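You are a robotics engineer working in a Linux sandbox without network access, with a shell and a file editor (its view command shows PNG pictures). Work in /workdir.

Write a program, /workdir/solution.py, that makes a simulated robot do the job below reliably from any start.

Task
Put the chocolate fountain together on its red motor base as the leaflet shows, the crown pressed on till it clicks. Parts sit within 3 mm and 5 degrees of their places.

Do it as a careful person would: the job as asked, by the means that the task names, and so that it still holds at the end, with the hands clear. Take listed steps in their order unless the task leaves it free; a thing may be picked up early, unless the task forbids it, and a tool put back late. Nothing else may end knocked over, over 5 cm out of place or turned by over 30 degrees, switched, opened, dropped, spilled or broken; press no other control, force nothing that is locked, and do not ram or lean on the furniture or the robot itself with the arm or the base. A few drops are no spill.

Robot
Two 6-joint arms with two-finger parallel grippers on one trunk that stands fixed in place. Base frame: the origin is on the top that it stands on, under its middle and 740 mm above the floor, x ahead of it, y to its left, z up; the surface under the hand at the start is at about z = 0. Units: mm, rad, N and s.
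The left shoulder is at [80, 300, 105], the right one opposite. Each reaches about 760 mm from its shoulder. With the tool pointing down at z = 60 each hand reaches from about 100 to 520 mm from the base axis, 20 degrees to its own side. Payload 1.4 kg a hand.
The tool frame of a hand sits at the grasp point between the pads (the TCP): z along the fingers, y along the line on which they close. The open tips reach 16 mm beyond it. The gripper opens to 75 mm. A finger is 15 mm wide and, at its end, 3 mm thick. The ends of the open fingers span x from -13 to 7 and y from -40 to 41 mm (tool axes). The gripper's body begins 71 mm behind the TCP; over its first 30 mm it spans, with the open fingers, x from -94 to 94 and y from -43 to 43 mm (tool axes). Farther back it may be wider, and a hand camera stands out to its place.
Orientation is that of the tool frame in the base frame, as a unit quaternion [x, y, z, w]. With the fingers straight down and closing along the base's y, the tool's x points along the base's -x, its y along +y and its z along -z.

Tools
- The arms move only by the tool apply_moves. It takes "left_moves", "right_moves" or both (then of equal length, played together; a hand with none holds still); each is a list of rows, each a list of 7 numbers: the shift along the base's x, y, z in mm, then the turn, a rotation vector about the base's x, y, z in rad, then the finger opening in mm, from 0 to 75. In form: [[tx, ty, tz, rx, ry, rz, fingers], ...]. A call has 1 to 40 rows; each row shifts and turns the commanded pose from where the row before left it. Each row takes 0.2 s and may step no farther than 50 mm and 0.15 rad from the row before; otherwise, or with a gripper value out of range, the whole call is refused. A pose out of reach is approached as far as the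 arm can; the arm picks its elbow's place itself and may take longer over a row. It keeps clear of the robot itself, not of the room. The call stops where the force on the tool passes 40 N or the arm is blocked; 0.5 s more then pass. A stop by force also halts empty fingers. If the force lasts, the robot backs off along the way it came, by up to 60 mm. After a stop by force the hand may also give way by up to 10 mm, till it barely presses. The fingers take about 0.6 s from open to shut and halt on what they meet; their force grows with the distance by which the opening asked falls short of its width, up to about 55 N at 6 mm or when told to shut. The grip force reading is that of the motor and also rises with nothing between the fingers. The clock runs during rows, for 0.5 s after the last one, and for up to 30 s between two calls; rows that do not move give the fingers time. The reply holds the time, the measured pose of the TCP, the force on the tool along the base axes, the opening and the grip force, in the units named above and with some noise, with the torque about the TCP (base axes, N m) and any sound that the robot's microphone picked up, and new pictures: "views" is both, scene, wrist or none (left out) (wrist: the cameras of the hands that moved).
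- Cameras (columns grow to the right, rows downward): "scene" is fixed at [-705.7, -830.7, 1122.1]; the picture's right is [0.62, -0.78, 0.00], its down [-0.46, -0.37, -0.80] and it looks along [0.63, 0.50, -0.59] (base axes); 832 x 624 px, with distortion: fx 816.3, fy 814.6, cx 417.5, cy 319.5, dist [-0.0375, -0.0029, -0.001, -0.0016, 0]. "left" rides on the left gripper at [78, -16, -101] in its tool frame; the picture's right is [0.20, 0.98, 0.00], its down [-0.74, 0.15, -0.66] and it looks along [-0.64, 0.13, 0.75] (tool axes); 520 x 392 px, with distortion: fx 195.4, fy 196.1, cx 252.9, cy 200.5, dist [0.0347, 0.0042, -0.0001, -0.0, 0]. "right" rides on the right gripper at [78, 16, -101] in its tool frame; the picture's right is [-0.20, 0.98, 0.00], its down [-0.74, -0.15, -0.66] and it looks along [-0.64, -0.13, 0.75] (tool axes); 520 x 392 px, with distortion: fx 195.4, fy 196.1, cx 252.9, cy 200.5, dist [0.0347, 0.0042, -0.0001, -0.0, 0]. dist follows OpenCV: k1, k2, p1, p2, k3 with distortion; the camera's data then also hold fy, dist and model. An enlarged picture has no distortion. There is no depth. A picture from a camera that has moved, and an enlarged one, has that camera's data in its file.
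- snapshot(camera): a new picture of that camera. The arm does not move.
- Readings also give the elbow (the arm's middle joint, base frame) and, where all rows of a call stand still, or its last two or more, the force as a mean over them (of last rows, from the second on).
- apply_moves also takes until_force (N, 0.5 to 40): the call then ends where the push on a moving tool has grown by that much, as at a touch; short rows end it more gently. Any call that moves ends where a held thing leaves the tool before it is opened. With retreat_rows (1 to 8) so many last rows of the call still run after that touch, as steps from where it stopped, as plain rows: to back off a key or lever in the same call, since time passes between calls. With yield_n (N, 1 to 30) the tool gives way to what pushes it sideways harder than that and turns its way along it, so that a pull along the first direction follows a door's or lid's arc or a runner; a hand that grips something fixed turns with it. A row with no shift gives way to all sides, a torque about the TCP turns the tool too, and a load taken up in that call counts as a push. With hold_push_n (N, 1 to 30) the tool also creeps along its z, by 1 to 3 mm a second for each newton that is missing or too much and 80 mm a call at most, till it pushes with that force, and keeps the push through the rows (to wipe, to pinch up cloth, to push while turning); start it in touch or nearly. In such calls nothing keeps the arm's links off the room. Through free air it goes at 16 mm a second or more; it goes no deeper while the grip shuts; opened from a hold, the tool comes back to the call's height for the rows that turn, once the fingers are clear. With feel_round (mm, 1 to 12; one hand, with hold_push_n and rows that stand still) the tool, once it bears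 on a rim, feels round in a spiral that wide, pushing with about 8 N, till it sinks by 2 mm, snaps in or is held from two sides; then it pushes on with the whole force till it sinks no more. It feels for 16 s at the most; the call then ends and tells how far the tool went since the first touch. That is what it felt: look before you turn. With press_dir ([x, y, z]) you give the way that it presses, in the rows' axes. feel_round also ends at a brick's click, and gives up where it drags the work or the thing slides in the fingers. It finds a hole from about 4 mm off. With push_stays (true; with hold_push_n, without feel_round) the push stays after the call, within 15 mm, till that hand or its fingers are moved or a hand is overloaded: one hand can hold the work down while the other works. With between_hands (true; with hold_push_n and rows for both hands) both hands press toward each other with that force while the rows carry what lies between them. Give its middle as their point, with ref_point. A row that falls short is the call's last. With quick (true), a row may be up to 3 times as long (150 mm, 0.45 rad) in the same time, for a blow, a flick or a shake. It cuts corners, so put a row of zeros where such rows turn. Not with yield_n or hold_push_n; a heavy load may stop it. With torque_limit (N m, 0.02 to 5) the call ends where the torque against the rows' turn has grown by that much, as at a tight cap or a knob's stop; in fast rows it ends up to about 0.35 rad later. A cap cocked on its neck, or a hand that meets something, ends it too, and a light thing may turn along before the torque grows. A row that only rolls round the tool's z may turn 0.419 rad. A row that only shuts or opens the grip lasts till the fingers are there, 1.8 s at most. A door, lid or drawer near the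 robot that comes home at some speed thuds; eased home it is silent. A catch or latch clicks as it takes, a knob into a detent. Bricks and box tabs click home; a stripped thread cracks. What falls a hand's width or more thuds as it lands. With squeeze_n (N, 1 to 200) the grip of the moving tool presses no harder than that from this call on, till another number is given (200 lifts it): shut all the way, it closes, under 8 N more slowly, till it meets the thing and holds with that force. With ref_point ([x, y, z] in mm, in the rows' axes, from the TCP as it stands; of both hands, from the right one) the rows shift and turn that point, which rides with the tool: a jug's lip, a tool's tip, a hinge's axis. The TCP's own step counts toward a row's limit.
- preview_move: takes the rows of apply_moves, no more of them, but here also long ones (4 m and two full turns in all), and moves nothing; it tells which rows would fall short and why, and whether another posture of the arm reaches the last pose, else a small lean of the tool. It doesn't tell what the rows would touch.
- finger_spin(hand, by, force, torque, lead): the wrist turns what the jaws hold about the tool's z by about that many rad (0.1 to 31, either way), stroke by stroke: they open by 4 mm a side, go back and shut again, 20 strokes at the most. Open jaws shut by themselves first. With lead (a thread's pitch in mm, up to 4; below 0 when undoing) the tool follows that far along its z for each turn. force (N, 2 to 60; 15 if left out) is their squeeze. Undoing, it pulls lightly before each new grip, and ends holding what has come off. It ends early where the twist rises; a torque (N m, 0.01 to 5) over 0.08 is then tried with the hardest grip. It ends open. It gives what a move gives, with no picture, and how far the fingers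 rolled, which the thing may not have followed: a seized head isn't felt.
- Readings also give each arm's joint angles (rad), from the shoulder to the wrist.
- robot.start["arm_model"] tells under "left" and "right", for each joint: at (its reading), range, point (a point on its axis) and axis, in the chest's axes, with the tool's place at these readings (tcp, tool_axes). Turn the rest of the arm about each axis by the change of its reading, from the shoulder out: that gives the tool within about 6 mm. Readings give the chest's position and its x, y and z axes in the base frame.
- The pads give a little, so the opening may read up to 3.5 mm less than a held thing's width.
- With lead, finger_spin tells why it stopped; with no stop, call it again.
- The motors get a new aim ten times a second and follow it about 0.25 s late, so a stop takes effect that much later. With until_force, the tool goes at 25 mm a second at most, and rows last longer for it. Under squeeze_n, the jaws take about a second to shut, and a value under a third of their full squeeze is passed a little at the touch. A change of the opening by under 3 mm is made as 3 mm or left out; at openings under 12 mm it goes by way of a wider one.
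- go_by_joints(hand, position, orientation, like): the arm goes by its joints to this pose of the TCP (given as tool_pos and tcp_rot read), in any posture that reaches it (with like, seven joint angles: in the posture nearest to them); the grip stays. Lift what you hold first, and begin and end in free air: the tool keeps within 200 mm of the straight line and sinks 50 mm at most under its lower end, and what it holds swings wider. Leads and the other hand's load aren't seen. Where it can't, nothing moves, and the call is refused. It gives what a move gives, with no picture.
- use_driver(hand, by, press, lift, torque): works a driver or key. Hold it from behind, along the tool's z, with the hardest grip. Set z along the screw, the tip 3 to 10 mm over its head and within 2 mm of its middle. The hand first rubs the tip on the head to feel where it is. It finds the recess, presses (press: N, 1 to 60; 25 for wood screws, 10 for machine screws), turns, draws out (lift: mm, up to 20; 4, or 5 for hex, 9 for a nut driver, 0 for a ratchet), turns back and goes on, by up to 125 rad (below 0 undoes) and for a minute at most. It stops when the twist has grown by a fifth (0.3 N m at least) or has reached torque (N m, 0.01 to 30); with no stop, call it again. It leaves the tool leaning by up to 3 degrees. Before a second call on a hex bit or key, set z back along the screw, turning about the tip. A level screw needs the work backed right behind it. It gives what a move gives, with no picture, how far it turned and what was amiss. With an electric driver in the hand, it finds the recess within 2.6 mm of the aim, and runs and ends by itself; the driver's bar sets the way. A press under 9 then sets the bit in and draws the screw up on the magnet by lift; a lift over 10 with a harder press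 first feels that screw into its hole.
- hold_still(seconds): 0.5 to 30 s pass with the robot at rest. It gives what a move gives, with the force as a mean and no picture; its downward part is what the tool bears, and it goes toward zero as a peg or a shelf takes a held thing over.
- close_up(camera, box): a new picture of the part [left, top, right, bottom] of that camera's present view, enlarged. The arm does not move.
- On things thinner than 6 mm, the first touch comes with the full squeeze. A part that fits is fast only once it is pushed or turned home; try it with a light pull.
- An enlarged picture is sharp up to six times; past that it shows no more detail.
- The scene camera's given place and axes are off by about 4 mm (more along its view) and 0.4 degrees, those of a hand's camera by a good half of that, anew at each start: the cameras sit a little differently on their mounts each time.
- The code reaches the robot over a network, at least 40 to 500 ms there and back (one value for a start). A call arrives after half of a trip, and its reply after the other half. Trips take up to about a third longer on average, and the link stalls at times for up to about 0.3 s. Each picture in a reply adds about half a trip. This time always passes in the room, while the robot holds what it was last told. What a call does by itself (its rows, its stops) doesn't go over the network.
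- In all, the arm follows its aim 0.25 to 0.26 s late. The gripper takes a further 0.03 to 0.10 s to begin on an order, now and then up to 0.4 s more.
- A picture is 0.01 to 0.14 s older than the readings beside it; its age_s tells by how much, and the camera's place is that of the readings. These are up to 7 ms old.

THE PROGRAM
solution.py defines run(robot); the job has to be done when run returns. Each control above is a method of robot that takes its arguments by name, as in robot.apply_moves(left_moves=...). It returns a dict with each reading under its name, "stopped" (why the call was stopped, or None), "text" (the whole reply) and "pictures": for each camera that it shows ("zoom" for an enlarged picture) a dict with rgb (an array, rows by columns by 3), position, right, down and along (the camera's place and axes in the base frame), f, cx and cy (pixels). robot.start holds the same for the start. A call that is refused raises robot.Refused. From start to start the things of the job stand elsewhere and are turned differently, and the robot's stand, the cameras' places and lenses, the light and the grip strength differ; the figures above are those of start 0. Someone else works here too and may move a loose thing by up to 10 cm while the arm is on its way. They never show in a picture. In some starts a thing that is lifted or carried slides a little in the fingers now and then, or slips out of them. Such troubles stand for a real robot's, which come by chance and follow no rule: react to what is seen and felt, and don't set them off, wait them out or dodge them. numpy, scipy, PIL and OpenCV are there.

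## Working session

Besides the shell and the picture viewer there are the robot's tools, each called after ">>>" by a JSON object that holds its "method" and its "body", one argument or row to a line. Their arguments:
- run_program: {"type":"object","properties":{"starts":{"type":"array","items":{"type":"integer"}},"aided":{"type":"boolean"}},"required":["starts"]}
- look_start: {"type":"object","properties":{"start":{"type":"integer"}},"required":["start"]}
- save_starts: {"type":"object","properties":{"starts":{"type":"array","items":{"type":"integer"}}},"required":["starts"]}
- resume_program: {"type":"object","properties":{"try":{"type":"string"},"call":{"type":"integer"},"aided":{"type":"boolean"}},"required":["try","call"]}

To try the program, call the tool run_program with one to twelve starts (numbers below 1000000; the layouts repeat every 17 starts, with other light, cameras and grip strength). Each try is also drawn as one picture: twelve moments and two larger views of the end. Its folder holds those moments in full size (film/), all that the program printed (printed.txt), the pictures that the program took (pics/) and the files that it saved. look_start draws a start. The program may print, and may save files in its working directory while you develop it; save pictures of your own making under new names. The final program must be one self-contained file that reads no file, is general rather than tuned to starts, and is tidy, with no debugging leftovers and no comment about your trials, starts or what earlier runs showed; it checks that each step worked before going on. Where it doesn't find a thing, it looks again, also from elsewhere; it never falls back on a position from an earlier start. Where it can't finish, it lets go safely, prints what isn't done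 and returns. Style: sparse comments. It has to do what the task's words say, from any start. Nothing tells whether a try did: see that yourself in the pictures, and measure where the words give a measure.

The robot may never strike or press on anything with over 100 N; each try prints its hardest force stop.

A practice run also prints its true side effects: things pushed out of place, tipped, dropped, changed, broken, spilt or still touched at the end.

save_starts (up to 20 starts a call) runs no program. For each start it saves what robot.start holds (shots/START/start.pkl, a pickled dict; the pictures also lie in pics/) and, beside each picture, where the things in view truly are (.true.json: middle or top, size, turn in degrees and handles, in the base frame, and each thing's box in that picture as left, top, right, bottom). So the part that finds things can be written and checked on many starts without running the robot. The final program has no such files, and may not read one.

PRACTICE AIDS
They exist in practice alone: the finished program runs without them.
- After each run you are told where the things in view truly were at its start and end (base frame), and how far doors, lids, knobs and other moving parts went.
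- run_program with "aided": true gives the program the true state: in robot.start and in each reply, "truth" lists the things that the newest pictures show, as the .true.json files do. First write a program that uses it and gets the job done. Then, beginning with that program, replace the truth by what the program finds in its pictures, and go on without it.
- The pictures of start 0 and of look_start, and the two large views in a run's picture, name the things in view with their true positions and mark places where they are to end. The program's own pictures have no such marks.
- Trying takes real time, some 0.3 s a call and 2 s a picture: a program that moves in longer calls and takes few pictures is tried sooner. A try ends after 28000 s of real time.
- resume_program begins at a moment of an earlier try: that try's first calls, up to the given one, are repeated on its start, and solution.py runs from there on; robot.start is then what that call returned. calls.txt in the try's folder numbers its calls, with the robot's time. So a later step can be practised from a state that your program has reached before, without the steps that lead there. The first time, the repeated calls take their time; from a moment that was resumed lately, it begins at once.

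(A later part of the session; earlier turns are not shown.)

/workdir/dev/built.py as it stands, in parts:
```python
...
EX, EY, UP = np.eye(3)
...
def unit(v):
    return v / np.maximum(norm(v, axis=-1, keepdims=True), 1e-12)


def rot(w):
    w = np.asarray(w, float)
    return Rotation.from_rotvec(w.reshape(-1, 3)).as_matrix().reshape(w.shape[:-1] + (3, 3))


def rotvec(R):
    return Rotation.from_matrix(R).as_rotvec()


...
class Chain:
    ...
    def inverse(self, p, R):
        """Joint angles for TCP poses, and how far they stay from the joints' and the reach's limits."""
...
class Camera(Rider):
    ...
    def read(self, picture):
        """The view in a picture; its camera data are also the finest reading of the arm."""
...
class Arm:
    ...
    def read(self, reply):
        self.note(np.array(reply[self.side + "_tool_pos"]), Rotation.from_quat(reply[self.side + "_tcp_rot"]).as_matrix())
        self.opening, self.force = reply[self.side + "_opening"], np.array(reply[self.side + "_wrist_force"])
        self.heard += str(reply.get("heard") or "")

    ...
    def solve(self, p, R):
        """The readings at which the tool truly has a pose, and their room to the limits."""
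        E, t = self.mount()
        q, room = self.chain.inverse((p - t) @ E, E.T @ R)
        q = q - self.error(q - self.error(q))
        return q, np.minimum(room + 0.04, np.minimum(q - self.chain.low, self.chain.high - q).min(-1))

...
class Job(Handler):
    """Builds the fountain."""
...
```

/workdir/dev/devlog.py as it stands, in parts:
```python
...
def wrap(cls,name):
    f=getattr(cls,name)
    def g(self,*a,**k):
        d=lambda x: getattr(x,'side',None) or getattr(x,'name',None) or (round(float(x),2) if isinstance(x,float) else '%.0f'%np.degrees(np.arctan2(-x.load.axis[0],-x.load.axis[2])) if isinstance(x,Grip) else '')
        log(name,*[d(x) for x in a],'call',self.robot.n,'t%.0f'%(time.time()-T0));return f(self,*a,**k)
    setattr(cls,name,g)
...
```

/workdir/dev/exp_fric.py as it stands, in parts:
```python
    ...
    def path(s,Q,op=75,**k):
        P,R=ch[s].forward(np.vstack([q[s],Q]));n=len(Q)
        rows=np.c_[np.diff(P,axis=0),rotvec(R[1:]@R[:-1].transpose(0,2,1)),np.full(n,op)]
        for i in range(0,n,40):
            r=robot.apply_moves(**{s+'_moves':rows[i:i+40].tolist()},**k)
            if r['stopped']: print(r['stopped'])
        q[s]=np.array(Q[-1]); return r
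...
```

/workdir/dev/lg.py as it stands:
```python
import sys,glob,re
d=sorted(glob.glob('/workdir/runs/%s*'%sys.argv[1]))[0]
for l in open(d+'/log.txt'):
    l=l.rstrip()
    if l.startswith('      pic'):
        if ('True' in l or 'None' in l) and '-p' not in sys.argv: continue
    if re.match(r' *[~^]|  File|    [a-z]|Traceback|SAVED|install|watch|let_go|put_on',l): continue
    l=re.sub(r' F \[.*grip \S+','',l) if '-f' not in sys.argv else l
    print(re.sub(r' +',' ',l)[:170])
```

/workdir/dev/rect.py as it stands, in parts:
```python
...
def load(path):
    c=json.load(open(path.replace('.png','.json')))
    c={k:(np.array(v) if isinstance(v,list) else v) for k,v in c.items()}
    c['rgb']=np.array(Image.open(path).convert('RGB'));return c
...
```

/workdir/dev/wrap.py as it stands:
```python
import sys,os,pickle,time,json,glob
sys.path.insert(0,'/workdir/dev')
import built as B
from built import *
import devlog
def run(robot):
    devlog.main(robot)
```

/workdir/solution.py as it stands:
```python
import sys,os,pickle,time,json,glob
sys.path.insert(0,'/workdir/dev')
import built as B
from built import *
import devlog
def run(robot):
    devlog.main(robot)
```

>>> {"method": "resume_program", "body": {
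  "try": "048_start51",
  "call": 137,
  "aided": true
}}

```text
start 51: the program ran to its end; ended at 615 s after 134 calls; force stops 0; side effects: none; picture: runs/049_start51/film.png
truly, at the start (base frame, mm): fountain motor base middle [421.0, 123.0, 51.0], turned 3.0 degrees; fountain basin middle [263.0, 355.0, 19.0], turned 56.0 degrees; fountain tower middle [249.0, 188.0, 77.0], turned 126.0 degrees; large fountain tier middle [222.0, -20.0, 17.0], turned 34.0 degrees; medium fountain tier middle [294.0, -258.0, 17.0], turned 140.0 degrees; small fountain tier middle [371.0, -41.0, 17.0], turned 116.0 degrees; fountain auger middle [477.0, 298.0, 11.0], turned 7.0 degrees; fountain crown middle [577.0, -210.0, 10.0], turned 4.0 degrees; black filter foam middle [425.0, -385.0, 45.0], turned -90.0 degrees; filter grid middle [285.0, -366.0, 50.0], turned -90.0 degrees; filter grid middle [285.0, -411.0, 50.0], turned -90.0 degrees; drip stand middle [285.0, -415.0, 13.0], turned -90.0 degrees; blue filter foam middle [425.0, -475.0, 45.0], turned -90.0 degrees; filter impeller middle [285.0, -459.0, 27.0], turned -90.0 degrees; chocolate fountain leaflet middle [624.0, 145.0, 133.0], turned -91.0 degrees; carbon cartridge middle [425.0, -560.0, 45.0], turned -90.0 degrees
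truly, at the end (base frame, mm): fountain motor base middle [421.0, 123.0, 51.0], turned 3.0 degrees; fountain basin middle [421.0, 123.0, 85.0], turned 10.0 degrees; fountain tower middle [421.0, 123.0, 146.0], turned -160.0 degrees; large fountain tier middle [222.0, -20.0, 17.0], turned 34.0 degrees; medium fountain tier middle [294.0, -258.0, 17.0], turned 140.0 degrees; small fountain tier middle [371.0, -41.0, 17.0], turned 116.0 degrees; fountain auger middle [477.0, 298.0, 11.0], turned 7.0 degrees; fountain crown middle [577.0, -210.0, 10.0], turned 4.0 degrees; filter grid middle [285.0, -411.0, 50.0], turned -90.0 degrees; filter grid middle [285.0, -366.0, 50.0], turned -90.0 degrees; filter impeller middle [285.0, -459.0, 27.0], turned -90.0 degrees; drip stand middle [285.0, -415.0, 13.0], turned -90.0 degrees; blue filter foam middle [425.0, -475.0, 45.0], turned -90.0 degrees; black filter foam middle [425.0, -385.0, 45.0], turned -90.0 degrees; carbon cartridge middle [425.0, -560.0, 45.0], turned -90.0 degrees; filter case middle [285.0, -640.0, 60.0], turned -90.0 degrees
DONE
```

```bash
cd /workdir && python dev/lg.py 049_start51 | head -50; cp dev/cfg_std.json dev/cfg.json; cd dev; cat par.sh; time ./par.sh dry.py $(seq 17 33) | tail -60 | cut -c1-220
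```

```text
search tower call 111 t211
NOTE tower [-0.1, -0.1, -0.1] call 116
find call 116 t225
 pic6 call123 left crown False 0.49 n52 s0 [ 0.1 -0.1 -0.2]
take left tower 90 call 129 t474
set_down left tower call 148 t506
take left tower 58 call 166 t551
 tower call195 h 41.7 err [-2.2 -0.2] lean 0.9 -> 33.0 [108.0, 263.0] 1
 tower call196 h 26.1 err [-1.7 -1. ] lean 0.3 -> -33.0 [93.0, 247.0] 0
 tower call202 h 26.0 err [-1.3 -1.2] lean 0.3 -> 19.1 [93.0, 247.0] 0
 tower call206 h 22.9 err [ 1.4 -1.7] lean 0.5 -> 19.1 [90.0, 244.0] 0
 tower call210 h 19.6 err [-2.9 -1.6] lean 0.6 -> 19.1 [86.0, 241.0] 1
 tower call214 h 23.1 err [ 1.9 -2.4] lean 0.7 -> 19.1 [90.0, 244.0] 0
 tower call218 h 21.5 err [-0.2 -2.3] lean 0.4 -> 19.1 [88.0, 242.0] 0
 tower call222 h 20.5 err [-1.4 -2.4] lean 0.6 -> 19.1 [87.0, 242.0] 0
 tower call226 h 21.4 err [-0. -2.4] lean 0.5 -> 19.1 [88.0, 243.0] 0
 tower call230 h 20.9 err [-1. -0.5] lean 0.4 -> 19.1 [88.0, 242.0] 0
 tower call231 h 10.8 err [-0.8 -1.5] lean 0.3 -> -19.1 [78.0, 232.0] 0
 tower call235 h 2.0 err [ 0.7 -1.2] lean 0.5 -> 0.0 [69.0, 223.0] 0
NOTE tower [0.65, -0.13, -0.14] call 243
 tower call243 h 2.4 err [ 0.5 -0.8] lean 0.1 -> -1.0 [69.0, 223.0] 0
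#!/bin/bash
# par.sh script args... : split args over two procs
s=$1;shift;a=();b=();i=0
for x in "$@"; do if ((i++%2)); then b+=($x); else a+=($x); fi; done
export OMP_NUM_THREADS=1 OPENBLAS_NUM_THREADS=1
python $s ${a[@]} >/tmp/pa.txt 2>&1 & python $s ${b[@]} >/tmp/pb.txt 2>&1; wait; cat /tmp/pa.txt /tmp/pb.txt | sort -s -n -k1,1
17 bas:l30(0.8)/r34,270,h60,d12 tow:r58(1.0)/r-42,225,h-45,d12 lar:l48(1.0)/r96,225,h75,d12 med:l48(1.0)/r34,224,h60,d12 sma:l42(0.8)/r96,225,h75,d12 aug:l-90(0.5)> aug:l80(0.7)/r96,225,h75,d12S cro:r35(0.9)> cro:l42(0.9
18 bas:l30(0.9)/r89,269,h120,d12S tow:l42(0.7)/r89,270,h120,d12S lar:l48(0.9)/r100,270,h105,d12 med:l35(0.6)/r100,270,h105,d12 sma:l42(1.0)/r100,270,h105,d12 aug:l-70(0.5)> aug:l80(0.7)/r80,269,h120,d12S cro:l42(0.9)/r10
19 bas:l20(0.8)/r64,270,h75,d12 tow:l42(1.0)/r15,225,h75,d12 lar:l48(0.8)/r64,270,h75,d12 med:l42(1.0)/r64,270,h75,d12 sma:l42(0.9)/r64,270,h75,d12 aug:l90(0.5)> aug:l90(0.7)/r-104,224,h30,d36 cro:l42(0.9)/r64,270,h75,d1
20 bas:l20(0.8)/r-38,270,h45,d24 tow:r42(1.0)/r58,224,h-30,d12S lar:l44(0.7)/r-21,225,h45,d12 med:r42(0.8)/r21,224,h-45,d12 sma:r42(1.0)/r-2,225,h-60,d12 aug:l80(0.5)/r95,225,h90,d36 cro:r42(0.9)/r-2,225,h-60,d12 15s
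21 bas:l30(0.9)/r-3,269,h60,d12 tow:r50(1.0)/r0,225,h-30,d36S lar:l48(1.0)/r10,225,h75,d12 med:l48(1.0)/r-3,225,h60,d12 sma:r54(0.7)/r-43,225,h-45,d12S aug:l80(0.5)/r99,224,h120,d12S cro:l42(0.9)/r10,225,h75,d12S 14s
22 bas:l30(0.8)/r34,270,h75,d12 tow:l42(0.9)/r33,225,h75,d12 lar:l48(0.9)/r11,224,h75,d12 med:l42(1.0)/r-2,270,h60,d12 sma:l42(1.0)/r11,224,h75,d12 aug:l90(0.4)/r101,225,h90,d36 cro:l42(0.6)/r11,225,h75,d12 16s
23 bas:l30(0.8)/r35,269,h75,d12 tow:r58(0.9)/r-30,224,h-30,d24 lar:r35(0.9)> lar:l48(0.8)/r12,225,h75,d12 med:l42(1.0)/r-0,270,h60,d12 sma:l42(1.0)/r12,225,h75,d12 aug:l80(0.5)/r35,225,h75,d12S cro:l42(0.9)/r12,224,h75,d
24 bas:r30(0.9)/r30,270,h-45,d12S tow:r42(0.9)/r-64,270,h-75,d12S lar:r48(0.7)/r-6,225,h-60,d12 med:l48(0.8)/r27,224,h45,d12S sma:r42(1.0)/r-6,225,h-60,d12 aug:l90(0.5)/r-59,224,h15,d36 cro:r20(0.2)> cro:r42(0.9)/r-6,225
25 bas:l30(0.8)/r64,270,h75,d12 tow:l42(0.4)/r15,224,h75,d12 lar:l48(0.9)/r64,270,h75,d12 med:l42(1.0)/r64,270,h75,d12 sma:l42(1.0)/r64,270,h75,d12 aug:l-90(0.5)> aug:l80(0.7)/r86,225,h105,d12S cro:l42(0.8)/r64,270,h75,d
26 bas:l20(0.8)/r1,269,h60,d24S tow:r42(1.0)/r-59,225,h-60,d12S lar:l48(0.8)/r1,225,h60,d12 med:l42(1.0)/r1,225,h60,d12 sma:l42(1.0)/r1,225,h60,d12 aug:l90(0.7)> aug:l90(0.8)/r87,225,h105,d12S cro:r35(0.6)> cro:l42(0.9)/
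27 bas:l20(0.9)/r63,269,h90,d12 tow:l42(1.0)/r38,225,h90,d12 lar:l44(0.8)/r3,270,h75,d12 med:l42(1.0)/r3,224,h75,d12 sma:l42(1.0)/r3,224,h75,d12 aug:l90(0.7)> aug:r90(0.7)/r-48,189,h-60,d12S cro:l42(0.7)/r3,225,h75,d12 2
28 bas:l20(0.8)/r64,270,h90,d12 tow:r58(1.0)/r-68,190,h-60,d12 lar:l44(0.7)/r99,225,h105,d12 med:l42(1.0)/r5,225,h75,d12 sma:r35(0.9)> sma:l42(1.0)/r5,225,h75,d12 aug:l90(0.6)> aug:r90(0.7)/r-48,189,h-60,d12S cro:l42(0.6
29 bas:l20(0.8)/r5,269,h60,d12 tow:r42(1.0)/r1,270,h-30,d24 lar:l48(0.8)/r39,224,h75,d12 med:l42(0.9)/r4,224,h60,d12 sma:l42(1.0)/r4,224,h60,d12 aug:l90(0.4)/r-73,225,h30,d36 cro:l42(0.7)/r4,224,h60,d12 15s
30 bas:r30(0.8)/r-16,270,h-75,d12S tow:r42(1.0)/r-36,225,h-75,d12 lar:l20(0.9)> lar:r48(1.0)/r-36,225,h-75,d12 med:r20(0.9)> med:r42(1.0)/r-2,270,h-60,d12 sma:r42(0.9)/r-14,224,h-75,d12 aug:l90(0.5)/r-53,225,h0,d36 cro:r
31 bas:l20(0.9)/r65,270,h90,d12S tow:l42(0.8)/r65,269,h90,d12S lar:l44(0.9)/r100,225,h105,d12 med:l42(0.9)/r-31,270,h60,d12S sma:l42(1.0)/r5,225,h75,d12 aug:l-70(0.7)> aug:r90(0.8)/r79,190,h-90,d36 cro:l42(0.9)/r5,225,h7
32 bas:l30(0.8)/r4,270,h60,d12 tow:r50(1.0)/r-7,270,h-30,d24 lar:l48(0.9)/r39,224,h75,d12 med:l42(1.0)/r4,224,h60,d12 sma:l42(1.0)/r17,225,h75,d12 aug:l-90(0.5)> aug:l80(0.7)/r81,270,h105,d12S cro:l42(0.8)/r4,224,h60,d12
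33 bas:r30(0.9)/r5,270,h-60,d12S tow:r42(0.4)/r5,270,h-60,d12S lar:r6(0.5)> lar:l48(0.8)/r-14,225,h45,d12 med:r42(1.0)/r62,225,h-45,d12S sma:r42(0.8)/r4,225,h-60,d12 aug:l90(0.6)/r-34,189,h45,d36 cro:r42(0.7)/r91,189,h-4
real	3m3.327s
user	5m41.283s
sys	0m10.916s
```

```bash
cd /workdir && grep -il "fail\|Trouble" /tmp/pa.txt /tmp/pb.txt; cat > dev/build.py <<'EOF'
import glob,sys,re
src=''.join(open(f).read().rstrip('\n')+'\n\n\n' for f in sorted(glob.glob('/workdir/src/[a-z]_*.py'))).rstrip('\n')+'\n'
open('/workdir/dev/built.py','w').write(src)
if len(sys.argv)>1 and sys.argv[1]=='final':
    src=re.sub(r'\n    def (trace|note|checkpoint)\(self, (\*a|tag)\):\n        pass\n','',src)
    src=re.sub(r'\n *self\.(trace\(|checkpoint\(|note\("|note\(part\.name).*','',src)
    open('/workdir/solution.py','w').write(src)
else: open('/workdir/solution.py','w').write(open('/workdir/dev/wrap.py').read())
EOF
python dev/build.py final && diff dev/built.py solution.py; python -m pyflakes solution.py 2>&1 | head; python -c "import solution"; awk 'length>120' solution.py | wc -l; cp -r src dev/bak/src_050
```

```text
1044d1043
<         self.note(part.name, scores)
1638d1636
<             self.trace(part, -gate)
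1666d1663
<             self.trace(part, gate)
1699d1695
<             self.trace(part, 1)
1720d1715
<             self.trace(part, i)
1752d1746
<                 self.checkpoint("pin")
1755d1748
<         self.trace(part, 0)
1760d1752
<         self.checkpoint("press")
1766d1757
<                 self.trace(arm.load, force)
1787d1777
<         self.trace(part, -1)
1882d1871
<             self.note("TROUBLE", trouble)
1897,1905d1885
< 
<     def trace(self, *a):
<         pass
< 
<     def note(self, *a):
<         pass
< 
<     def checkpoint(self, tag):
<         pass
python3.13: No module named pyflakes
19
```

>>> {"method": "run_program", "body": {
  "starts": [68,69,70,71,72,73,74,75]
}}

```text
start 68: the program ran to its end; ended at 973 s after 633 calls; force stops 0; side effects: none; picture: runs/050_start68/film.png
truly, at the start (base frame, mm): fountain motor base middle [421.0, 123.0, 51.0], turned 3.0 degrees; fountain basin middle [263.0, 355.0, 19.0], turned 56.0 degrees; fountain tower middle [249.0, 188.0, 77.0], turned 126.0 degrees; large fountain tier middle [222.0, -20.0, 17.0], turned 34.0 degrees; medium fountain tier middle [294.0, -258.0, 17.0], turned 140.0 degrees; small fountain tier middle [371.0, -41.0, 17.0], turned 116.0 degrees; fountain auger middle [477.0, 298.0, 11.0], turned 7.0 degrees; fountain crown middle [577.0, -210.0, 10.0], turned 4.0 degrees; black filter foam middle [425.0, -385.0, 45.0], turned -90.0 degrees; filter grid middle [285.0, -366.0, 50.0], turned -90.0 degrees; filter grid middle [285.0, -411.0, 50.0], turned -90.0 degrees; drip stand middle [285.0, -415.0, 13.0], turned -90.0 degrees; blue filter foam middle [425.0, -475.0, 45.0], turned -90.0 degrees; filter impeller middle [285.0, -459.0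, 27.0], turned -90.0 degrees; chocolate fountain leaflet middle [624.0, 145.0, 133.0], turned -91.0 degrees; carbon cartridge middle [425.0, -560.0, 45.0], turned -90.0 degrees
truly, at the end (base frame, mm): fountain motor base middle [421.0, 123.0, 51.0], turned 3.0 degrees; fountain basin middle [420.0, 122.0, 85.0], turned 2.0 degrees; fountain tower middle [420.0, 122.0, 146.0], turned 107.0 degrees; large fountain tier middle [420.0, 123.0, 130.0], turned 67.0 degrees; medium fountain tier middle [421.0, 123.0, 162.0], turned 171.0 degrees; small fountain tier middle [420.0, 122.0, 192.0], turned 105.0 degrees; fountain auger middle [421.0, 123.0, 168.0], turned -12.0 degrees; fountain crown middle [420.0, 122.0, 224.0], turned 42.0 degrees; filter grid middle [285.0, -411.0, 50.0], turned -90.0 degrees; filter grid middle [285.0, -366.0, 50.0], turned -90.0 degrees; drip stand middle [285.0, -415.0, 13.0], turned -90.0 degrees; blue filter foam middle [425.0, -475.0, 45.0], turned -90.0 degrees; black filter foam middle [425.0, -385.0, 45.0], turned -90.0 degrees; carbon cartridge middle [425.0, -560.0, 45.0], turned -90.0 degrees; filter case middle [285.0, -640.0, 60.0], turned -90.0 degrees; filter lid middle [425.0, -755.0, 28.0], turned -90.0 degrees
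The fountain is put together and its crown has clicked.

start 69: the program ran to its end; ended at 816 s after 528 calls; force stops 0; side effects: none; picture: runs/050_start69/film.png
truly, at the start (base frame, mm): fountain motor base middle [306.0, 423.0, 51.0], turned -97.0 degrees; fountain basin middle [188.0, 643.0, 19.0], turned 29.0 degrees; fountain tower middle [466.0, 373.0, 77.0], turned 22.0 degrees; large fountain tier middle [359.0, 217.0, 17.0], turned -101.0 degrees; medium fountain tier middle [90.0, 121.0, 17.0], turned -155.0 degrees; small fountain tier middle [338.0, 84.0, 17.0], turned 72.0 degrees; fountain auger middle [387.0, 683.0, 11.0], turned -36.0 degrees; fountain crown middle [464.0, 252.0, 10.0], turned 89.0 degrees; carbon cartridge middle [425.0, -260.0, 45.0], turned -90.0 degrees; blue filter foam middle [425.0, -175.0, 45.0], turned -90.0 degrees; filter case middle [285.0, -340.0, 60.0], turned -90.0 degrees; filter lid middle [425.0, -455.0, 28.0], turned -90.0 degrees; black filter foam middle [425.0, -85.0, 45.0], turned -90.0 degrees; filter grid middle [285.0, -111.0, 50.0], turned -90.0 degrees; aquarium filter leaflet middle [631.0, -340.0, 133.0], turned -90.0 degrees; drip stand middle [285.0, -115.0, 13.0], turned -90.0 degrees
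truly, at the end (base frame, mm): fountain motor base middle [306.0, 423.0, 51.0], turned -97.0 degrees; fountain basin middle [307.0, 424.0, 85.0], turned -21.0 degrees; fountain tower middle [307.0, 424.0, 146.0], turned 52.0 degrees; large fountain tier middle [307.0, 424.0, 130.0], turned -70.0 degrees; medium fountain tier middle [307.0, 424.0, 162.0], turned -96.0 degrees; small fountain tier middle [307.0, 424.0, 192.0], turned 132.0 degrees; fountain auger middle [306.0, 423.0, 168.0], turned 38.0 degrees; fountain crown middle [307.0, 424.0, 224.0], turned 119.0 degrees; filter case middle [285.0, -340.0, 60.0], turned -90.0 degrees; filter lid middle [425.0, -455.0, 28.0], turned -90.0 degrees; carbon cartridge middle [425.0, -260.0, 45.0], turned -90.0 degrees; filter impeller middle [285.0, -159.0, 27.0], turned -90.0 degrees; blue filter foam middle [425.0, -175.0, 45.0], turned -90.0 degrees; filter grid middle [285.0, -111.0, 50.0], turned -90.0 degrees; aquarium filter leaflet middle [631.0, -340.0, 133.0], turned -90.0 degrees
The fountain is put together and its crown has clicked.

start 70: the program ran to its end; ended at 793 s after 556 calls; force stops 0; side effects: none; picture: runs/050_start70/film.png
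truly, at the start (base frame, mm): fountain motor base middle [387.0, 240.0, 51.0], turned -108.0 degrees; fountain basin middle [218.0, 485.0, 19.0], turned 122.0 degrees; fountain tower middle [334.0, 63.0, 77.0], turned 170.0 degrees; large fountain tier middle [198.0, 61.0, 17.0], turned 104.0 degrees; medium fountain tier middle [218.0, -104.0, 17.0], turned -7.0 degrees; small fountain tier middle [440.0, 49.0, 17.0], turned 155.0 degrees; fountain auger middle [454.0, 460.0, 11.0], turned 15.0 degrees; fountain crown middle [332.0, -148.0, 10.0], turned 56.0 degrees; black filter foam middle [425.0, -285.0, 45.0], turned -90.0 degrees; blue filter foam middle [425.0, -375.0, 45.0], turned -90.0 degrees; filter grid middle [285.0, -311.0, 50.0], turned -90.0 degrees; filter grid middle [285.0, -266.0, 50.0], turned -90.0 degrees; filter impeller middle [285.0, -359.0, 27.0], turned -90.0 degrees; drip stand middle [285.0, -315.0, 13.0], turned -90.0 degrees; carbon cartridge middle [425.0, -460.0, 45.0], turned -90.0 degrees; chocolate fountain leaflet middle [628.0, 273.0, 133.0], turned -87.0 degrees
truly, at the end (base frame, mm): fountain motor base middle [387.0, 240.0, 51.0], turned -108.0 degrees; fountain basin middle [388.0, 241.0, 85.0], turned 73.0 degrees; fountain tower middle [387.0, 241.0, 146.0], turned -160.0 degrees; large fountain tier middle [388.0, 241.0, 130.0], turned 135.0 degrees; medium fountain tier middle [387.0, 241.0, 162.0], turned 51.0 degrees; small fountain tier middle [387.0, 241.0, 192.0], turned 165.0 degrees; fountain auger middle [387.0, 241.0, 168.0], turned 5.0 degrees; fountain crown middle [387.0, 241.0, 224.0], turned 107.0 degrees; filter grid middle [285.0, -311.0, 50.0], turned -90.0 degrees; filter impeller middle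 [285.0, -359.0, 27.0], turned -90.0 degrees; filter case middle [285.0, -540.0, 60.0], turned -90.0 degrees; carbon cartridge middle [425.0, -460.0, 45.0], turned -90.0 degrees; filter grid middle [285.0, -266.0, 50.0], turned -90.0 degrees; blue filter foam middle [425.0, -375.0, 45.0], turned -90.0 degrees; drip stand middle [285.0, -315.0, 13.0], turned -90.0 degrees; black filter foam middle [425.0, -285.0, 45.0], turned -90.0 degrees
The fountain is put together and its crown has clicked.

start 71: the program ran to its end; ended at 708 s after 491 calls; force stops 0; side effects: none; picture: runs/050_start71/film.png
truly, at the start (base frame, mm): fountain motor base middle [211.0, 12.0, 51.0], turned 1.0 degrees; fountain basin middle [227.0, 270.0, 19.0], turned -90.0 degrees; fountain tower middle [413.0, -91.0, 77.0], turned -48.0 degrees; large fountain tier middle [159.0, -162.0, 17.0], turned -151.0 degrees; medium fountain tier middle [291.0, -350.0, 17.0], turned 37.0 degrees; small fountain tier middle [507.0, -297.0, 17.0], turned -107.0 degrees; fountain auger middle [441.0, 290.0, 11.0], turned -11.0 degrees; fountain crown middle [408.0, -361.0, 10.0], turned -14.0 degrees; black filter foam middle [425.0, -485.0, 45.0], turned -90.0 degrees; filter grid middle [285.0, -466.0, 50.0], turned -90.0 degrees; filter grid middle [285.0, -511.0, 50.0], turned -90.0 degrees; drip stand middle [285.0, -515.0, 13.0], turned -90.0 degrees; blue filter foam middle [425.0, -575.0, 45.0], turned -90.0 degrees; filter impeller middle [285.0, -559.0, 27.0], turned -90.0 degrees; chocolate fountain leaflet middle [622.0, 50.0, 133.0], turned -86.0 degrees; carbon cartridge middle [425.0, -660.0, 45.0], turned -90.0 degrees
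truly, at the end (base frame, mm): fountain motor base middle [211.0, 12.0, 51.0], turned 1.0 degrees; fountain basin middle [210.0, 12.0, 85.0], turned 170.0 degrees; fountain tower middle [211.0, 12.0, 146.0], turned -17.0 degrees; large fountain tier middle [211.0, 11.0, 130.0], turned 169.0 degrees; medium fountain tier middle [210.0, 12.0, 162.0], turned 37.0 degrees; small fountain tier middle [211.0, 12.0, 192.0], turned -47.0 degrees; fountain auger middle [211.0, 13.0, 168.0], turned -41.0 degrees; fountain crown middle [211.0, 12.0, 224.0], turned 57.0 degrees; filter grid middle [285.0, -466.0, 50.0], turned -90.0 degrees; filter grid middle [285.0, -511.0, 50.0], turned -90.0 degrees; filter impeller middle [285.0, -559.0, 27.0], turned -90.0 degrees; drip stand middle [285.0, -515.0, 13.0], turned -90.0 degrees; black filter foam middle [425.0, -485.0, 45.0], turned -90.0 degrees; blue filter foam middle [425.0, -575.0, 45.0], turned -90.0 degrees; carbon cartridge middle [425.0, -660.0, 45.0], turned -90.0 degrees; filter case middle [285.0, -740.0, 60.0], turned -90.0 degrees
The fountain is put together and its crown has clicked.

start 72: the program ran to its end; ended at 900 s after 527 calls; force stops 0; side effects: none; picture: runs/050_start72/film.png
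truly, at the start (base frame, mm): fountain motor base middle [275.0, 188.0, 51.0], turned 153.0 degrees; fountain basin middle [326.0, 415.0, 19.0], turned -5.0 degrees; fountain tower middle [434.0, 88.0, 77.0], turned -167.0 degrees; large fountain tier middle [239.0, -90.0, 17.0], turned -128.0 degrees; medium fountain tier middle [281.0, -264.0, 17.0], turned -144.0 degrees; small fountain tier middle [510.0, -248.0, 17.0], turned -8.0 degrees; fountain auger middle [457.0, 321.0, 11.0], turned 0.0 degrees; fountain crown middle [396.0, -87.0, 10.0], turned 130.0 degrees; black filter foam middle [425.0, -385.0, 45.0], turned -90.0 degrees; filter grid middle [285.0, -366.0, 50.0], turned -90.0 degrees; filter grid middle [285.0, -411.0, 50.0], turned -90.0 degrees; drip stand middle [285.0, -415.0, 13.0], turned -90.0 degrees; blue filter foam middle [425.0, -475.0, 45.0], turned -90.0 degrees; filter impeller middle [285.0, -459.0, 27.0], turned -90.0 degrees; chocolate fountain leaflet middle [596.0, 136.0, 133.0], turned -94.0 degrees; carbon cartridge middle [425.0, -560.0, 45.0], turned -90.0 degrees
truly, at the end (base frame, mm): fountain motor base middle [275.0, 188.0, 51.0], turned 153.0 degrees; fountain basin middle [276.0, 188.0, 85.0], turned -61.0 degrees; fountain tower middle [276.0, 188.0, 146.0], turned -149.0 degrees; large fountain tier middle [276.0, 188.0, 130.0], turned -85.0 degrees; medium fountain tier middle [276.0, 188.0, 162.0], turned -106.0 degrees; small fountain tier middle [277.0, 188.0, 192.0], turned 49.0 degrees; fountain auger middle [275.0, 188.0, 168.0], turned -43.0 degrees; fountain crown middle [396.0, -87.0, 10.0], turned 130.0 degrees; chocolate fountain leaflet middle [596.0, 136.0, 133.0], turned -94.0 degrees
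Stopped, because the left hand cannot go that way. Not put on: auger, crown.

start 73: the program ran to its end; ended at 757 s after 570 calls; force stops 0; side effects: none; picture: runs/050_start73/film.png
truly, at the start (base frame, mm): fountain motor base middle [297.0, 206.0, 51.0], turned -19.0 degrees; fountain basin middle [306.0, 479.0, 19.0], turned -27.0 degrees; fountain tower middle [422.0, 65.0, 77.0], turned 73.0 degrees; large fountain tier middle [234.0, 14.0, 17.0], turned 58.0 degrees; medium fountain tier middle [200.0, -166.0, 17.0], turned 164.0 degrees; small fountain tier middle [487.0, -64.0, 17.0], turned -21.0 degrees; fountain auger middle [464.0, 394.0, 11.0], turned -11.0 degrees; fountain crown middle [477.0, 146.0, 10.0], turned 0.0 degrees; black filter foam middle [425.0, -285.0, 45.0], turned -90.0 degrees; blue filter foam middle [425.0, -375.0, 45.0], turned -90.0 degrees; filter grid middle [285.0, -311.0, 50.0], turned -90.0 degrees; filter grid middle [285.0, -266.0, 50.0], turned -90.0 degrees; filter impeller middle [285.0, -359.0, 27.0], turned -90.0 degrees; drip stand middle [285.0, -315.0, 13.0], turned -90.0 degrees; carbon cartridge middle [425.0, -460.0, 45.0], turned -90.0 degrees; chocolate fountain leaflet middle [633.0, 261.0, 133.0], turned -90.0 degrees
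truly, at the end (base frame, mm): fountain motor base middle [297.0, 206.0, 51.0], turned -19.0 degrees; fountain basin middle [297.0, 206.0, 85.0], turned -77.0 degrees; fountain tower middle [296.0, 206.0, 146.0], turned 63.0 degrees; large fountain tier middle [296.0, 206.0, 130.0], turned 82.0 degrees; medium fountain tier middle [297.0, 206.0, 162.0], turned -146.0 degrees; small fountain tier middle [296.0, 205.0, 192.0], turned -1.0 degrees; fountain auger middle [296.0, 207.0, 168.0], turned -23.0 degrees; fountain crown middle [296.0, 206.0, 224.0], turned 60.0 degrees; filter impeller middle [285.0, -359.0, 27.0], turned -90.0 degrees; filter case middle [285.0, -540.0, 60.0], turned -90.0 degrees; filter grid middle [285.0, -311.0, 50.0], turned -90.0 degrees; carbon cartridge middle [425.0, -460.0, 45.0], turned -90.0 degrees; filter grid middle [285.0, -266.0, 50.0], turned -90.0 degrees; blue filter foam middle [425.0, -375.0, 45.0], turned -90.0 degrees; drip stand middle [285.0, -315.0, 13.0], turned -90.0 degrees; black filter foam middle [425.0, -285.0, 45.0], turned -90.0 degrees
The fountain is put together and its crown has clicked.

start 74: the program ran to its end; ended at 1009 s after 635 calls; force stops 0; side effects: none; picture: runs/050_start74/film.png
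truly, at the start (base frame, mm): fountain motor base middle [320.0, 220.0, 51.0], turned -90.0 degrees; fountain basin middle [296.0, 444.0, 19.0], turned 92.0 degrees; fountain tower middle [456.0, 123.0, 77.0], turned -121.0 degrees; large fountain tier middle [106.0, 137.0, 17.0], turned 159.0 degrees; medium fountain tier middle [213.0, -97.0, 17.0], turned -169.0 degrees; small fountain tier middle [453.0, -23.0, 17.0], turned -135.0 degrees; fountain auger middle [489.0, 395.0, 11.0], turned 3.0 degrees; fountain crown middle [287.0, 15.0, 10.0], turned -1.0 degrees; black filter foam middle [425.0, -285.0, 45.0], turned -90.0 degrees; blue filter foam middle [425.0, -375.0, 45.0], turned -90.0 degrees; filter grid middle [285.0, -311.0, 50.0], turned -90.0 degrees; filter grid middle [285.0, -266.0, 50.0], turned -90.0 degrees; filter impeller middle [285.0, -359.0, 27.0], turned -90.0 degrees; drip stand middle [285.0, -315.0, 13.0], turned -90.0 degrees; carbon cartridge middle [425.0, -460.0, 45.0], turned -90.0 degrees; chocolate fountain leaflet middle [633.0, 257.0, 133.0], turned -88.0 degrees
truly, at the end (base frame, mm): fountain motor base middle [320.0, 220.0, 51.0], turned -90.0 degrees; fountain basin middle [320.0, 220.0, 85.0], turned 23.0 degrees; fountain tower middle [320.0, 219.0, 146.0], turned -123.0 degrees; large fountain tier middle [320.0, 219.0, 130.0], turned 158.0 degrees; medium fountain tier middle [320.0, 219.0, 162.0], turned -123.0 degrees; small fountain tier middle [320.0, 219.0, 192.0], turned -106.0 degrees; fountain auger middle [321.0, 220.0, 168.0], turned -13.0 degrees; fountain crown middle [320.0, 219.0, 224.0], turned 39.0 degrees; filter impeller middle [285.0, -359.0, 27.0], turned -90.0 degrees; filter grid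 middle [285.0, -311.0, 50.0], turned -90.0 degrees; filter case middle [285.0, -540.0, 60.0], turned -90.0 degrees; carbon cartridge middle [425.0, -460.0, 45.0], turned -90.0 degrees; filter grid middle [285.0, -266.0, 50.0], turned -90.0 degrees; blue filter foam middle [425.0, -375.0, 45.0], turned -90.0 degrees; drip stand middle [285.0, -315.0, 13.0], turned -90.0 degrees; black filter foam middle [425.0, -285.0, 45.0], turned -90.0 degrees
The fountain is put together and its crown has clicked.

start 75: the program ran to its end; ended at 795 s after 515 calls; force stops 0; side effects: none; picture: runs/050_start75/film.png
truly, at the start (base frame, mm): fountain motor base middle [320.0, -100.0, 51.0], turned -92.0 degrees; fountain basin middle [220.0, 108.0, 19.0], turned 25.0 degrees; fountain tower middle [302.0, -410.0, 77.0], turned -2.0 degrees; large fountain tier middle [377.0, -266.0, 17.0], turned 7.0 degrees; medium fountain tier middle [216.0, -299.0, 17.0], turned -5.0 degrees; small fountain tier middle [561.0, -336.0, 17.0], turned -58.0 degrees; fountain auger middle [455.0, 131.0, 11.0], turned 1.0 degrees; fountain crown middle [467.0, -135.0, 10.0], turned 13.0 degrees; filter grid middle [285.0, -566.0, 50.0], turned -90.0 degrees; black filter foam middle [425.0, -585.0, 45.0], turned -90.0 degrees; chocolate fountain leaflet middle [618.0, -23.0, 133.0], turned -87.0 degrees; drip stand middle [285.0, -615.0, 13.0], turned -90.0 degrees; blue filter foam middle [425.0, -675.0, 45.0], turned -90.0 degrees
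truly, at the end (base frame, mm): fountain motor base middle [320.0, -100.0, 51.0], turned -92.0 degrees; fountain basin middle [320.0, -100.0, 85.0], turned -5.0 degrees; fountain tower middle [320.0, -101.0, 146.0], turned 68.0 degrees; large fountain tier middle [319.0, -101.0, 130.0], turned 1.0 degrees; medium fountain tier middle [319.0, -100.0, 162.0], turned -3.0 degrees; small fountain tier middle [320.0, -100.0, 192.0], turned -15.0 degrees; fountain auger middle [320.0, -99.0, 168.0], turned -52.0 degrees; fountain crown middle [320.0, -101.0, 224.0], turned -27.0 degrees; filter grid middle [285.0, -566.0, 50.0], turned -90.0 degrees; filter grid middle [285.0, -611.0, 50.0], turned -90.0 degrees; drip stand middle [285.0, -615.0, 13.0], turned -90.0 degrees; black filter foam middle [425.0, -585.0, 45.0], turned -90.0 degrees; filter impeller middle [285.0, -659.0, 27.0], turned -90.0 degrees; blue filter foam middle [425.0, -675.0, 45.0], turned -90.0 degrees; carbon cartridge middle [425.0, -760.0, 45.0], turned -90.0 degrees
The fountain is put together and its crown has clicked.
```

View /workdir/runs/050_start72/film.png

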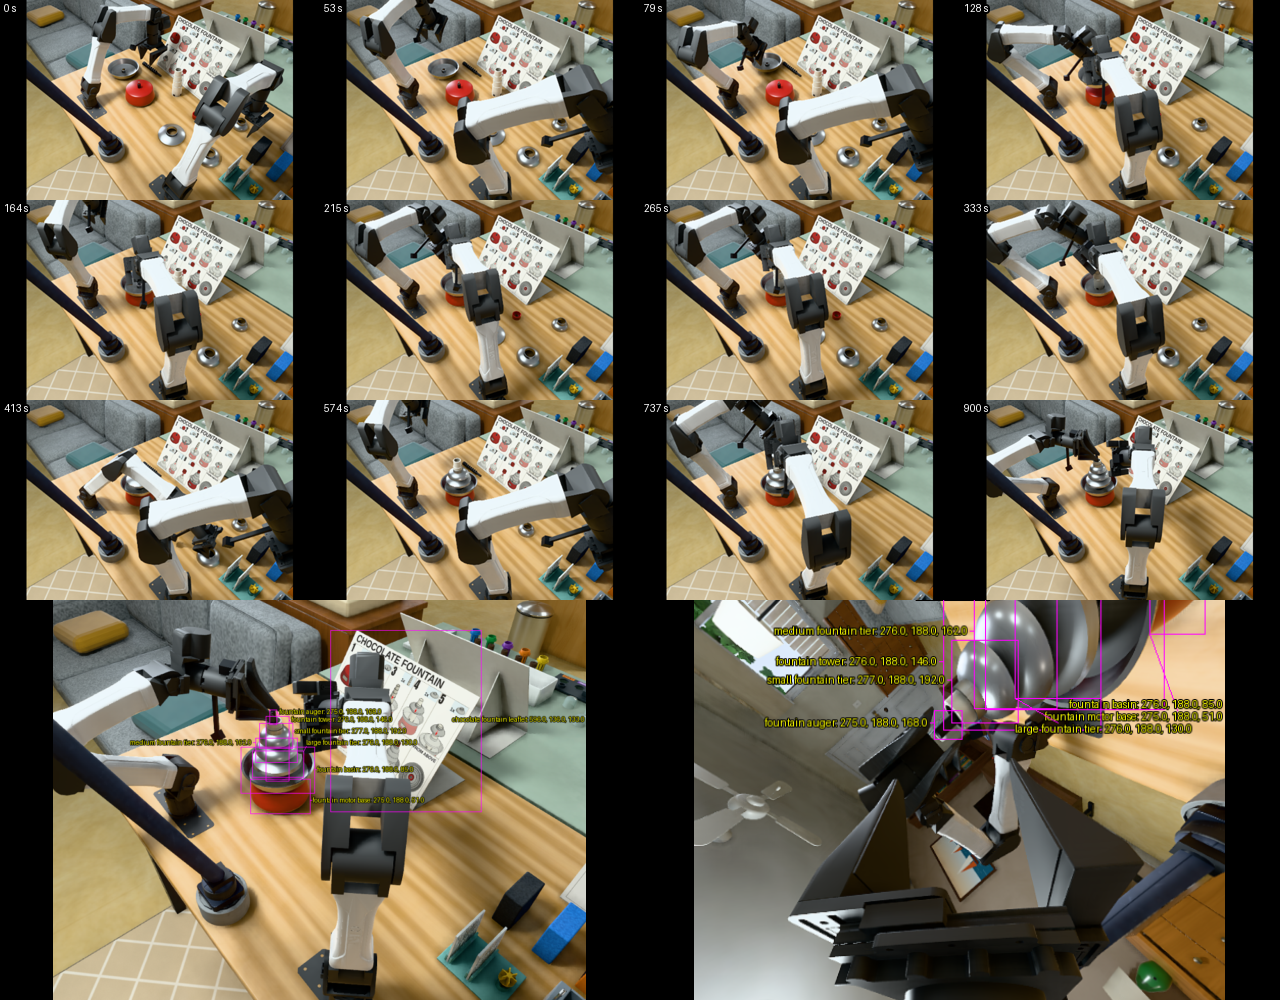

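```bash
cd /workdir && ls runs/050_start72 runs/050_start72/film; tail -70 runs/050_start72/calls.txt | cut -c1-250; cat runs/050_start72/printed.txt
```

```text
runs/050_start72:
calls.txt
film
film.png
pics
printed.txt
solution.py

runs/050_start72/film:
00_0s.png
01_53s.png
02_79s.png
03_128s.png
04_164s.png
05_215s.png
06_265s.png
07_333s.png
08_413s.png
09_574s.png
10_737s.png
11_900s.png
458 828.6 s close_up
459 829.8 s close_up
460 830.4 s close_up
461 831.2 s close_up
462 831.9 s close_up
463 832.4 s close_up
464 834.1 s apply_moves
465 834.5 s close_up
466 835.2 s close_up
467 835.7 s close_up
468 837.5 s apply_moves
469 837.8 s close_up
470 838.7 s close_up
471 839.2 s close_up
472 840.9 s apply_moves
473 841.2 s close_up
474 842.0 s close_up
475 842.6 s close_up
476 844.5 s apply_moves
477 844.8 s close_up
478 845.6 s close_up
479 846.2 s close_up
480 847.9 s apply_moves
481 848.2 s close_up
482 849.0 s close_up
483 849.6 s close_up
484 851.5 s apply_moves
485 853.4 s apply_moves
486 853.7 s close_up
487 854.4 s close_up
488 854.9 s close_up
489 856.6 s apply_moves
490 858.6 s apply_moves
491 858.9 s close_up
492 859.7 s close_up
493 860.5 s close_up
494 861.9 s apply_moves
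495 863.8 s apply_moves
496 864.1 s close_up
497 864.8 s close_up
498 865.4 s close_up
499 866.3 s close_up
500 866.9 s close_up
501 867.5 s close_up
502 869.8 s apply_moves
503 871.2 s apply_moves
504 872.5 s apply_moves
505 873.7 s apply_moves
506 874.0 s close_up
507 874.7 s close_up
508 875.4 s close_up
509 877.0 s apply_moves
510 878.5 s apply_moves
511 879.7 s apply_moves
512 881.0 s apply_moves
513 882.2 s apply_moves
514 883.5 s apply_moves
515 884.7 s apply_moves
516 885.9 s apply_moves
517 887.2 s apply_moves
518 888.5 s apply_moves
519 889.7 s apply_moves
520 891.0 s apply_moves
521 892.2 s apply_moves
522 893.5 s apply_moves
523 894.7 s apply_moves
524 895.9 s apply_moves
525 897.2 s apply_moves
526 898.4 s apply_moves
527 899.6 s apply_moves
Stopped, because the left hand cannot go that way. Not put on: auger, crown.
```

```bash
cd /workdir && ls runs/050_start72/pics | tail -8; ls shots | head -40 | tr '\n' ' '; sed -n 1,80p dev/dry.py
```

```text
547_zoom.json
547_zoom.png
553_zoom.json
553_zoom.png
554_zoom.json
554_zoom.png
555_zoom.json
555_zoom.png
0 1 10 11 12 13 14 15 16 2 3 34 35 36 37 38 39 4 40 41 44 5 50 6 7 8 9 job17.pkl job18.pkl job19.pkl job20.pkl job21.pkl job22.pkl job23.pkl job24.pkl job25.pkl job26.pkl job27.pkl job28.pkl job29.pkl from s5 import *
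import traceback,os
def fingers(self,width,**k):
    self.width=width;self.opening=width or self.grip.width-1
def dry(s):
    f='/workdir/shots/job%d.pkl'%s
    job,d=replay(s) if not os.path.exists(f) else (None,data(s))
    if job: pickle.dump((job.bare,job.seen,job.white),open(f,'wb'))
    job=Job(type('R',(),dict(start=d['start'])));job.bare,job.seen,job.white=pickle.load(open(f,'rb'))
    for n,b in truth_bodies(truth(d)).items(): 
        mode=os.environ.get('MODE','')
        if mode and n=='crown': b=Body(n,b.foot,-UP if mode=='inv' else polar(RNG.uniform(0,6.3)))
        if mode=='side' and n=='tower': b=Body(n,b.foot+77*UP-77*(a:=polar(RNG.uniform(0,6.3))),a)
        job.parts[n].lay(b,1.5)
    if os.environ.get('MODE')=='side':
        job.map_clutter();job.borders=ConvexHull(np.array([a.chain.foot for a in job.arms]+[x for p in job.known() for x in p.body.cloud(25)])[:,:2]).equations
        for n in ('tower','crown'): job.parts[n].lay([b for b in job.free_places(job.parts[n],2) if b.lying][0],1.5)
    job.map_clutter();job.out=[];return job
def patch():
    Arm.follow=nofollow;Arm.fingers=fingers;Arm.push=lambda self,*a: setattr(self,'heard','snap')
    Bench.look=lambda self,cam,*parts,**k:[True]*len(parts)
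    Job.find=lambda *a,**k:True
    Job.inspect=lambda *a:True
    Job.check_attitude=lambda *a:None
    def pg(self,arm,cams,gate,room): self.shift(arm,gate-7);return True
    Job.pass_gate=pg
    _take=Job.take
    def take(self,arm,part,grip):
        m=self.best_grasp(self.around(arm,part),part.body,grip)[0]
        self.out.append('%s:%s%.0f(%.1f)'%(part.name[:3],arm.side[0],np.degrees(np.arctan2(-grip.load.axis[0],-grip.load.axis[2])),m));_take(self,arm,part,grip)
    Job.take=take
    _watch=Job.watch
    def watch(self,w,p,t):
        c=_watch(self,w,p,t);v=t-c[0].aim().eye if c else None
        sc=self.settle(self.scene).sees(t+np.array([20*polar(a) for a in (0.,1.5,3.,4.5)])).mean()
        self.out[-1]+=('/r%.0f,%d,h%.0f,d%.0f'%(np.degrees(c[0].on.q[5]),norm(v),np.degrees(bearing(v)),-np.degrees(np.arcsin(unit(v)[2]))) if c else '/-')+('S' if sc>.7 else '');return c
    Job.watch=watch
    _sd=Job.set_down
    def sd(self,arm,body): self.out[-1]+='>';_sd(self,arm,body)
    Job.set_down=sd
    Job.note=lambda self,*a: self.out.append('[%s]'%a[1]) if '[%s]'%a[1] not in self.out else 0
if __name__=='__main__':
  jobs=[(int(s),dry(int(s))) for s in sys.argv[1:]];patch()
  for s,job in jobs:
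    t0=time.time()
    try:
        job.survey();job.rest()
        for n in STEPS: job.install(job.parts[n])
    except Exception as e:
        job.out.append(repr(e)+' '+'>'.join(f.name for f in traceback.extract_tb(e.__traceback__)[1:]))
    print(s,' '.join(job.out),'%.0fs'%(time.time()-t0),flush=True)
```

```bash
cd /workdir && cat > dev/t72.py <<'EOF'
import sys,json,glob,pickle
sys.path.insert(0,'/workdir/dev')
from built import *
np.set_printoptions(precision=2,suppress=True,linewidth=170)
st=pickle.load(open('/workdir/shots/4/start.pkl','rb'))
job=Job(type('R',(),dict(start=st)))
for f in sorted(glob.glob('/workdir/runs/050_start72/pics/*.json'))[-12:]:
    j=json.load(open(f));print(f[-14:],np.array(j['position']),np.array(j['along']))
a=job.arms[0];print(a.chain.low,a.chain.high)
for f in ('554',):
    j=json.load(open('/workdir/runs/050_start72/pics/%s_zoom.json'%f))
    axes=np.array([j[k] for k in ('right','down','along')]);R=rot(rotvec(axes.T@a.camera.axes));p=np.array(j['position'])-R@a.camera.pivot
    print(p,R[:,2],a.chain.inverse(p,R))
    for back,up in ((1, 0), (1, 0.5), (1, 1.5), (0, 1)):
        w=unit(up*UP-back*R[:,2]);print(back,up)
        for d in (8,16,25,35,45,55): print('  ',d,*a.solve(p-5*UP+d*w,R))
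EOF
python dev/t72.py
```

```text
/537_zoom.json [392.4  -4.9 271.6] [-0.74  0.67  0.06]
/538_zoom.json [186.2 270.4 254. ] [ 0.63 -0.58  0.52]
/539_zoom.json [-154.1 -483.6  760.1] [ 0.45  0.55 -0.71]
/542_zoom.json [392.4  -4.9 271.6] [-0.74  0.67  0.06]
/543_zoom.json [185.  270.  226.2] [ 0.63 -0.58  0.52]
/544_zoom.json [-154.1 -483.6  760.1] [ 0.45  0.55 -0.71]
/545_zoom.json [392.4  -4.9 271.6] [-0.74  0.67  0.06]
/546_zoom.json [185.  270.  226.2] [ 0.63 -0.58  0.52]
/547_zoom.json [-154.1 -483.6  760.1] [ 0.45  0.55 -0.71]
/553_zoom.json [392.4  -4.9 271.5] [-0.74  0.67  0.06]
/554_zoom.json [184.5 268.7 191.7] [ 0.63 -0.58  0.53]
/555_zoom.json [-154.1 -483.6  760.1] [ 0.45  0.55 -0.71]
[-3.02 -1.54 -1.54 -3.11 -1.54 -2.06] [ 2.58  2.06  1.48 -0.03  1.54  2.06]
[265.94 192.82 252.45] [ 0.63 -0.76 -0.15] (array([ 0.13, -0.99,  0.86, -1.16, -0.99, -0.26]), np.float64(0.2261130118956043))
1 0
   8 [ 0.19 -1.01  0.87 -1.12 -1.05 -0.3 ] 0.246102169650193
   16 [ 0.27 -1.01  0.85 -1.05 -1.12 -0.35] 0.2284775974390837
   25 [ 0.35 -1.    0.82 -0.96 -1.2  -0.43] 0.21183395103402752
   35 [ 0.45 -0.97  0.77 -0.79 -1.29 -0.59] 0.19772166281207776
   45 [ 0.56 -0.89  0.69 -0.5  -1.37 -0.88] 0.16553386246033863
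   55 [ 0.67 -0.72  0.58  0.01 -1.42 -1.46] -0.04662098004898085
1 0.5
   8 [ 0.18 -1.    0.85 -1.12 -1.04 -0.3 ] 0.24906061805413665
   16 [ 0.24 -1.    0.82 -1.06 -1.1  -0.33] 0.2336812224903779
   25 [ 0.31 -0.99  0.79 -0.97 -1.16 -0.39] 0.21857933988604786
   35 [ 0.4  -0.97  0.73 -0.85 -1.24 -0.49] 0.20479550682176445
   45 [ 0.49 -0.92  0.66 -0.67 -1.32 -0.66] 0.1944412980226151
   55 [ 0.58 -0.83  0.56 -0.37 -1.38 -0.95] 0.1555803957997064
1 1.5
   8 [ 0.16 -0.99  0.85 -1.13 -1.02 -0.28] 0.25543514185193344
   16 [ 0.2  -0.99  0.81 -1.08 -1.06 -0.3 ] 0.2453669552139946
   25 [ 0.24 -0.97  0.77 -1.03 -1.09 -0.33] 0.23481526063422423
   35 [ 0.29 -0.96  0.72 -0.96 -1.14 -0.37] 0.22411625635428167
   45 [ 0.34 -0.94  0.67 -0.89 -1.18 -0.42] 0.21456668128214035
   55 [ 0.39 -0.91  0.61 -0.8  -1.23 -0.48] 0.20623716937466
0 1
   8 [ 0.13 -0.99  0.85 -1.15 -0.99 -0.26] 0.26611301189560427
   16 [ 0.13 -0.97  0.81 -1.13 -0.99 -0.26] 0.26611301189560427
   25 [ 0.13 -0.96  0.77 -1.11 -0.99 -0.26] 0.26611301189560427
   35 [ 0.13 -0.94  0.72 -1.08 -0.99 -0.26] 0.26611301189560427
   45 [ 0.13 -0.92  0.68 -1.05 -0.99 -0.26] 0.26611301189560427
   55 [ 0.13 -0.9   0.63 -1.03 -0.99 -0.26] 0.26611301189560427
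```

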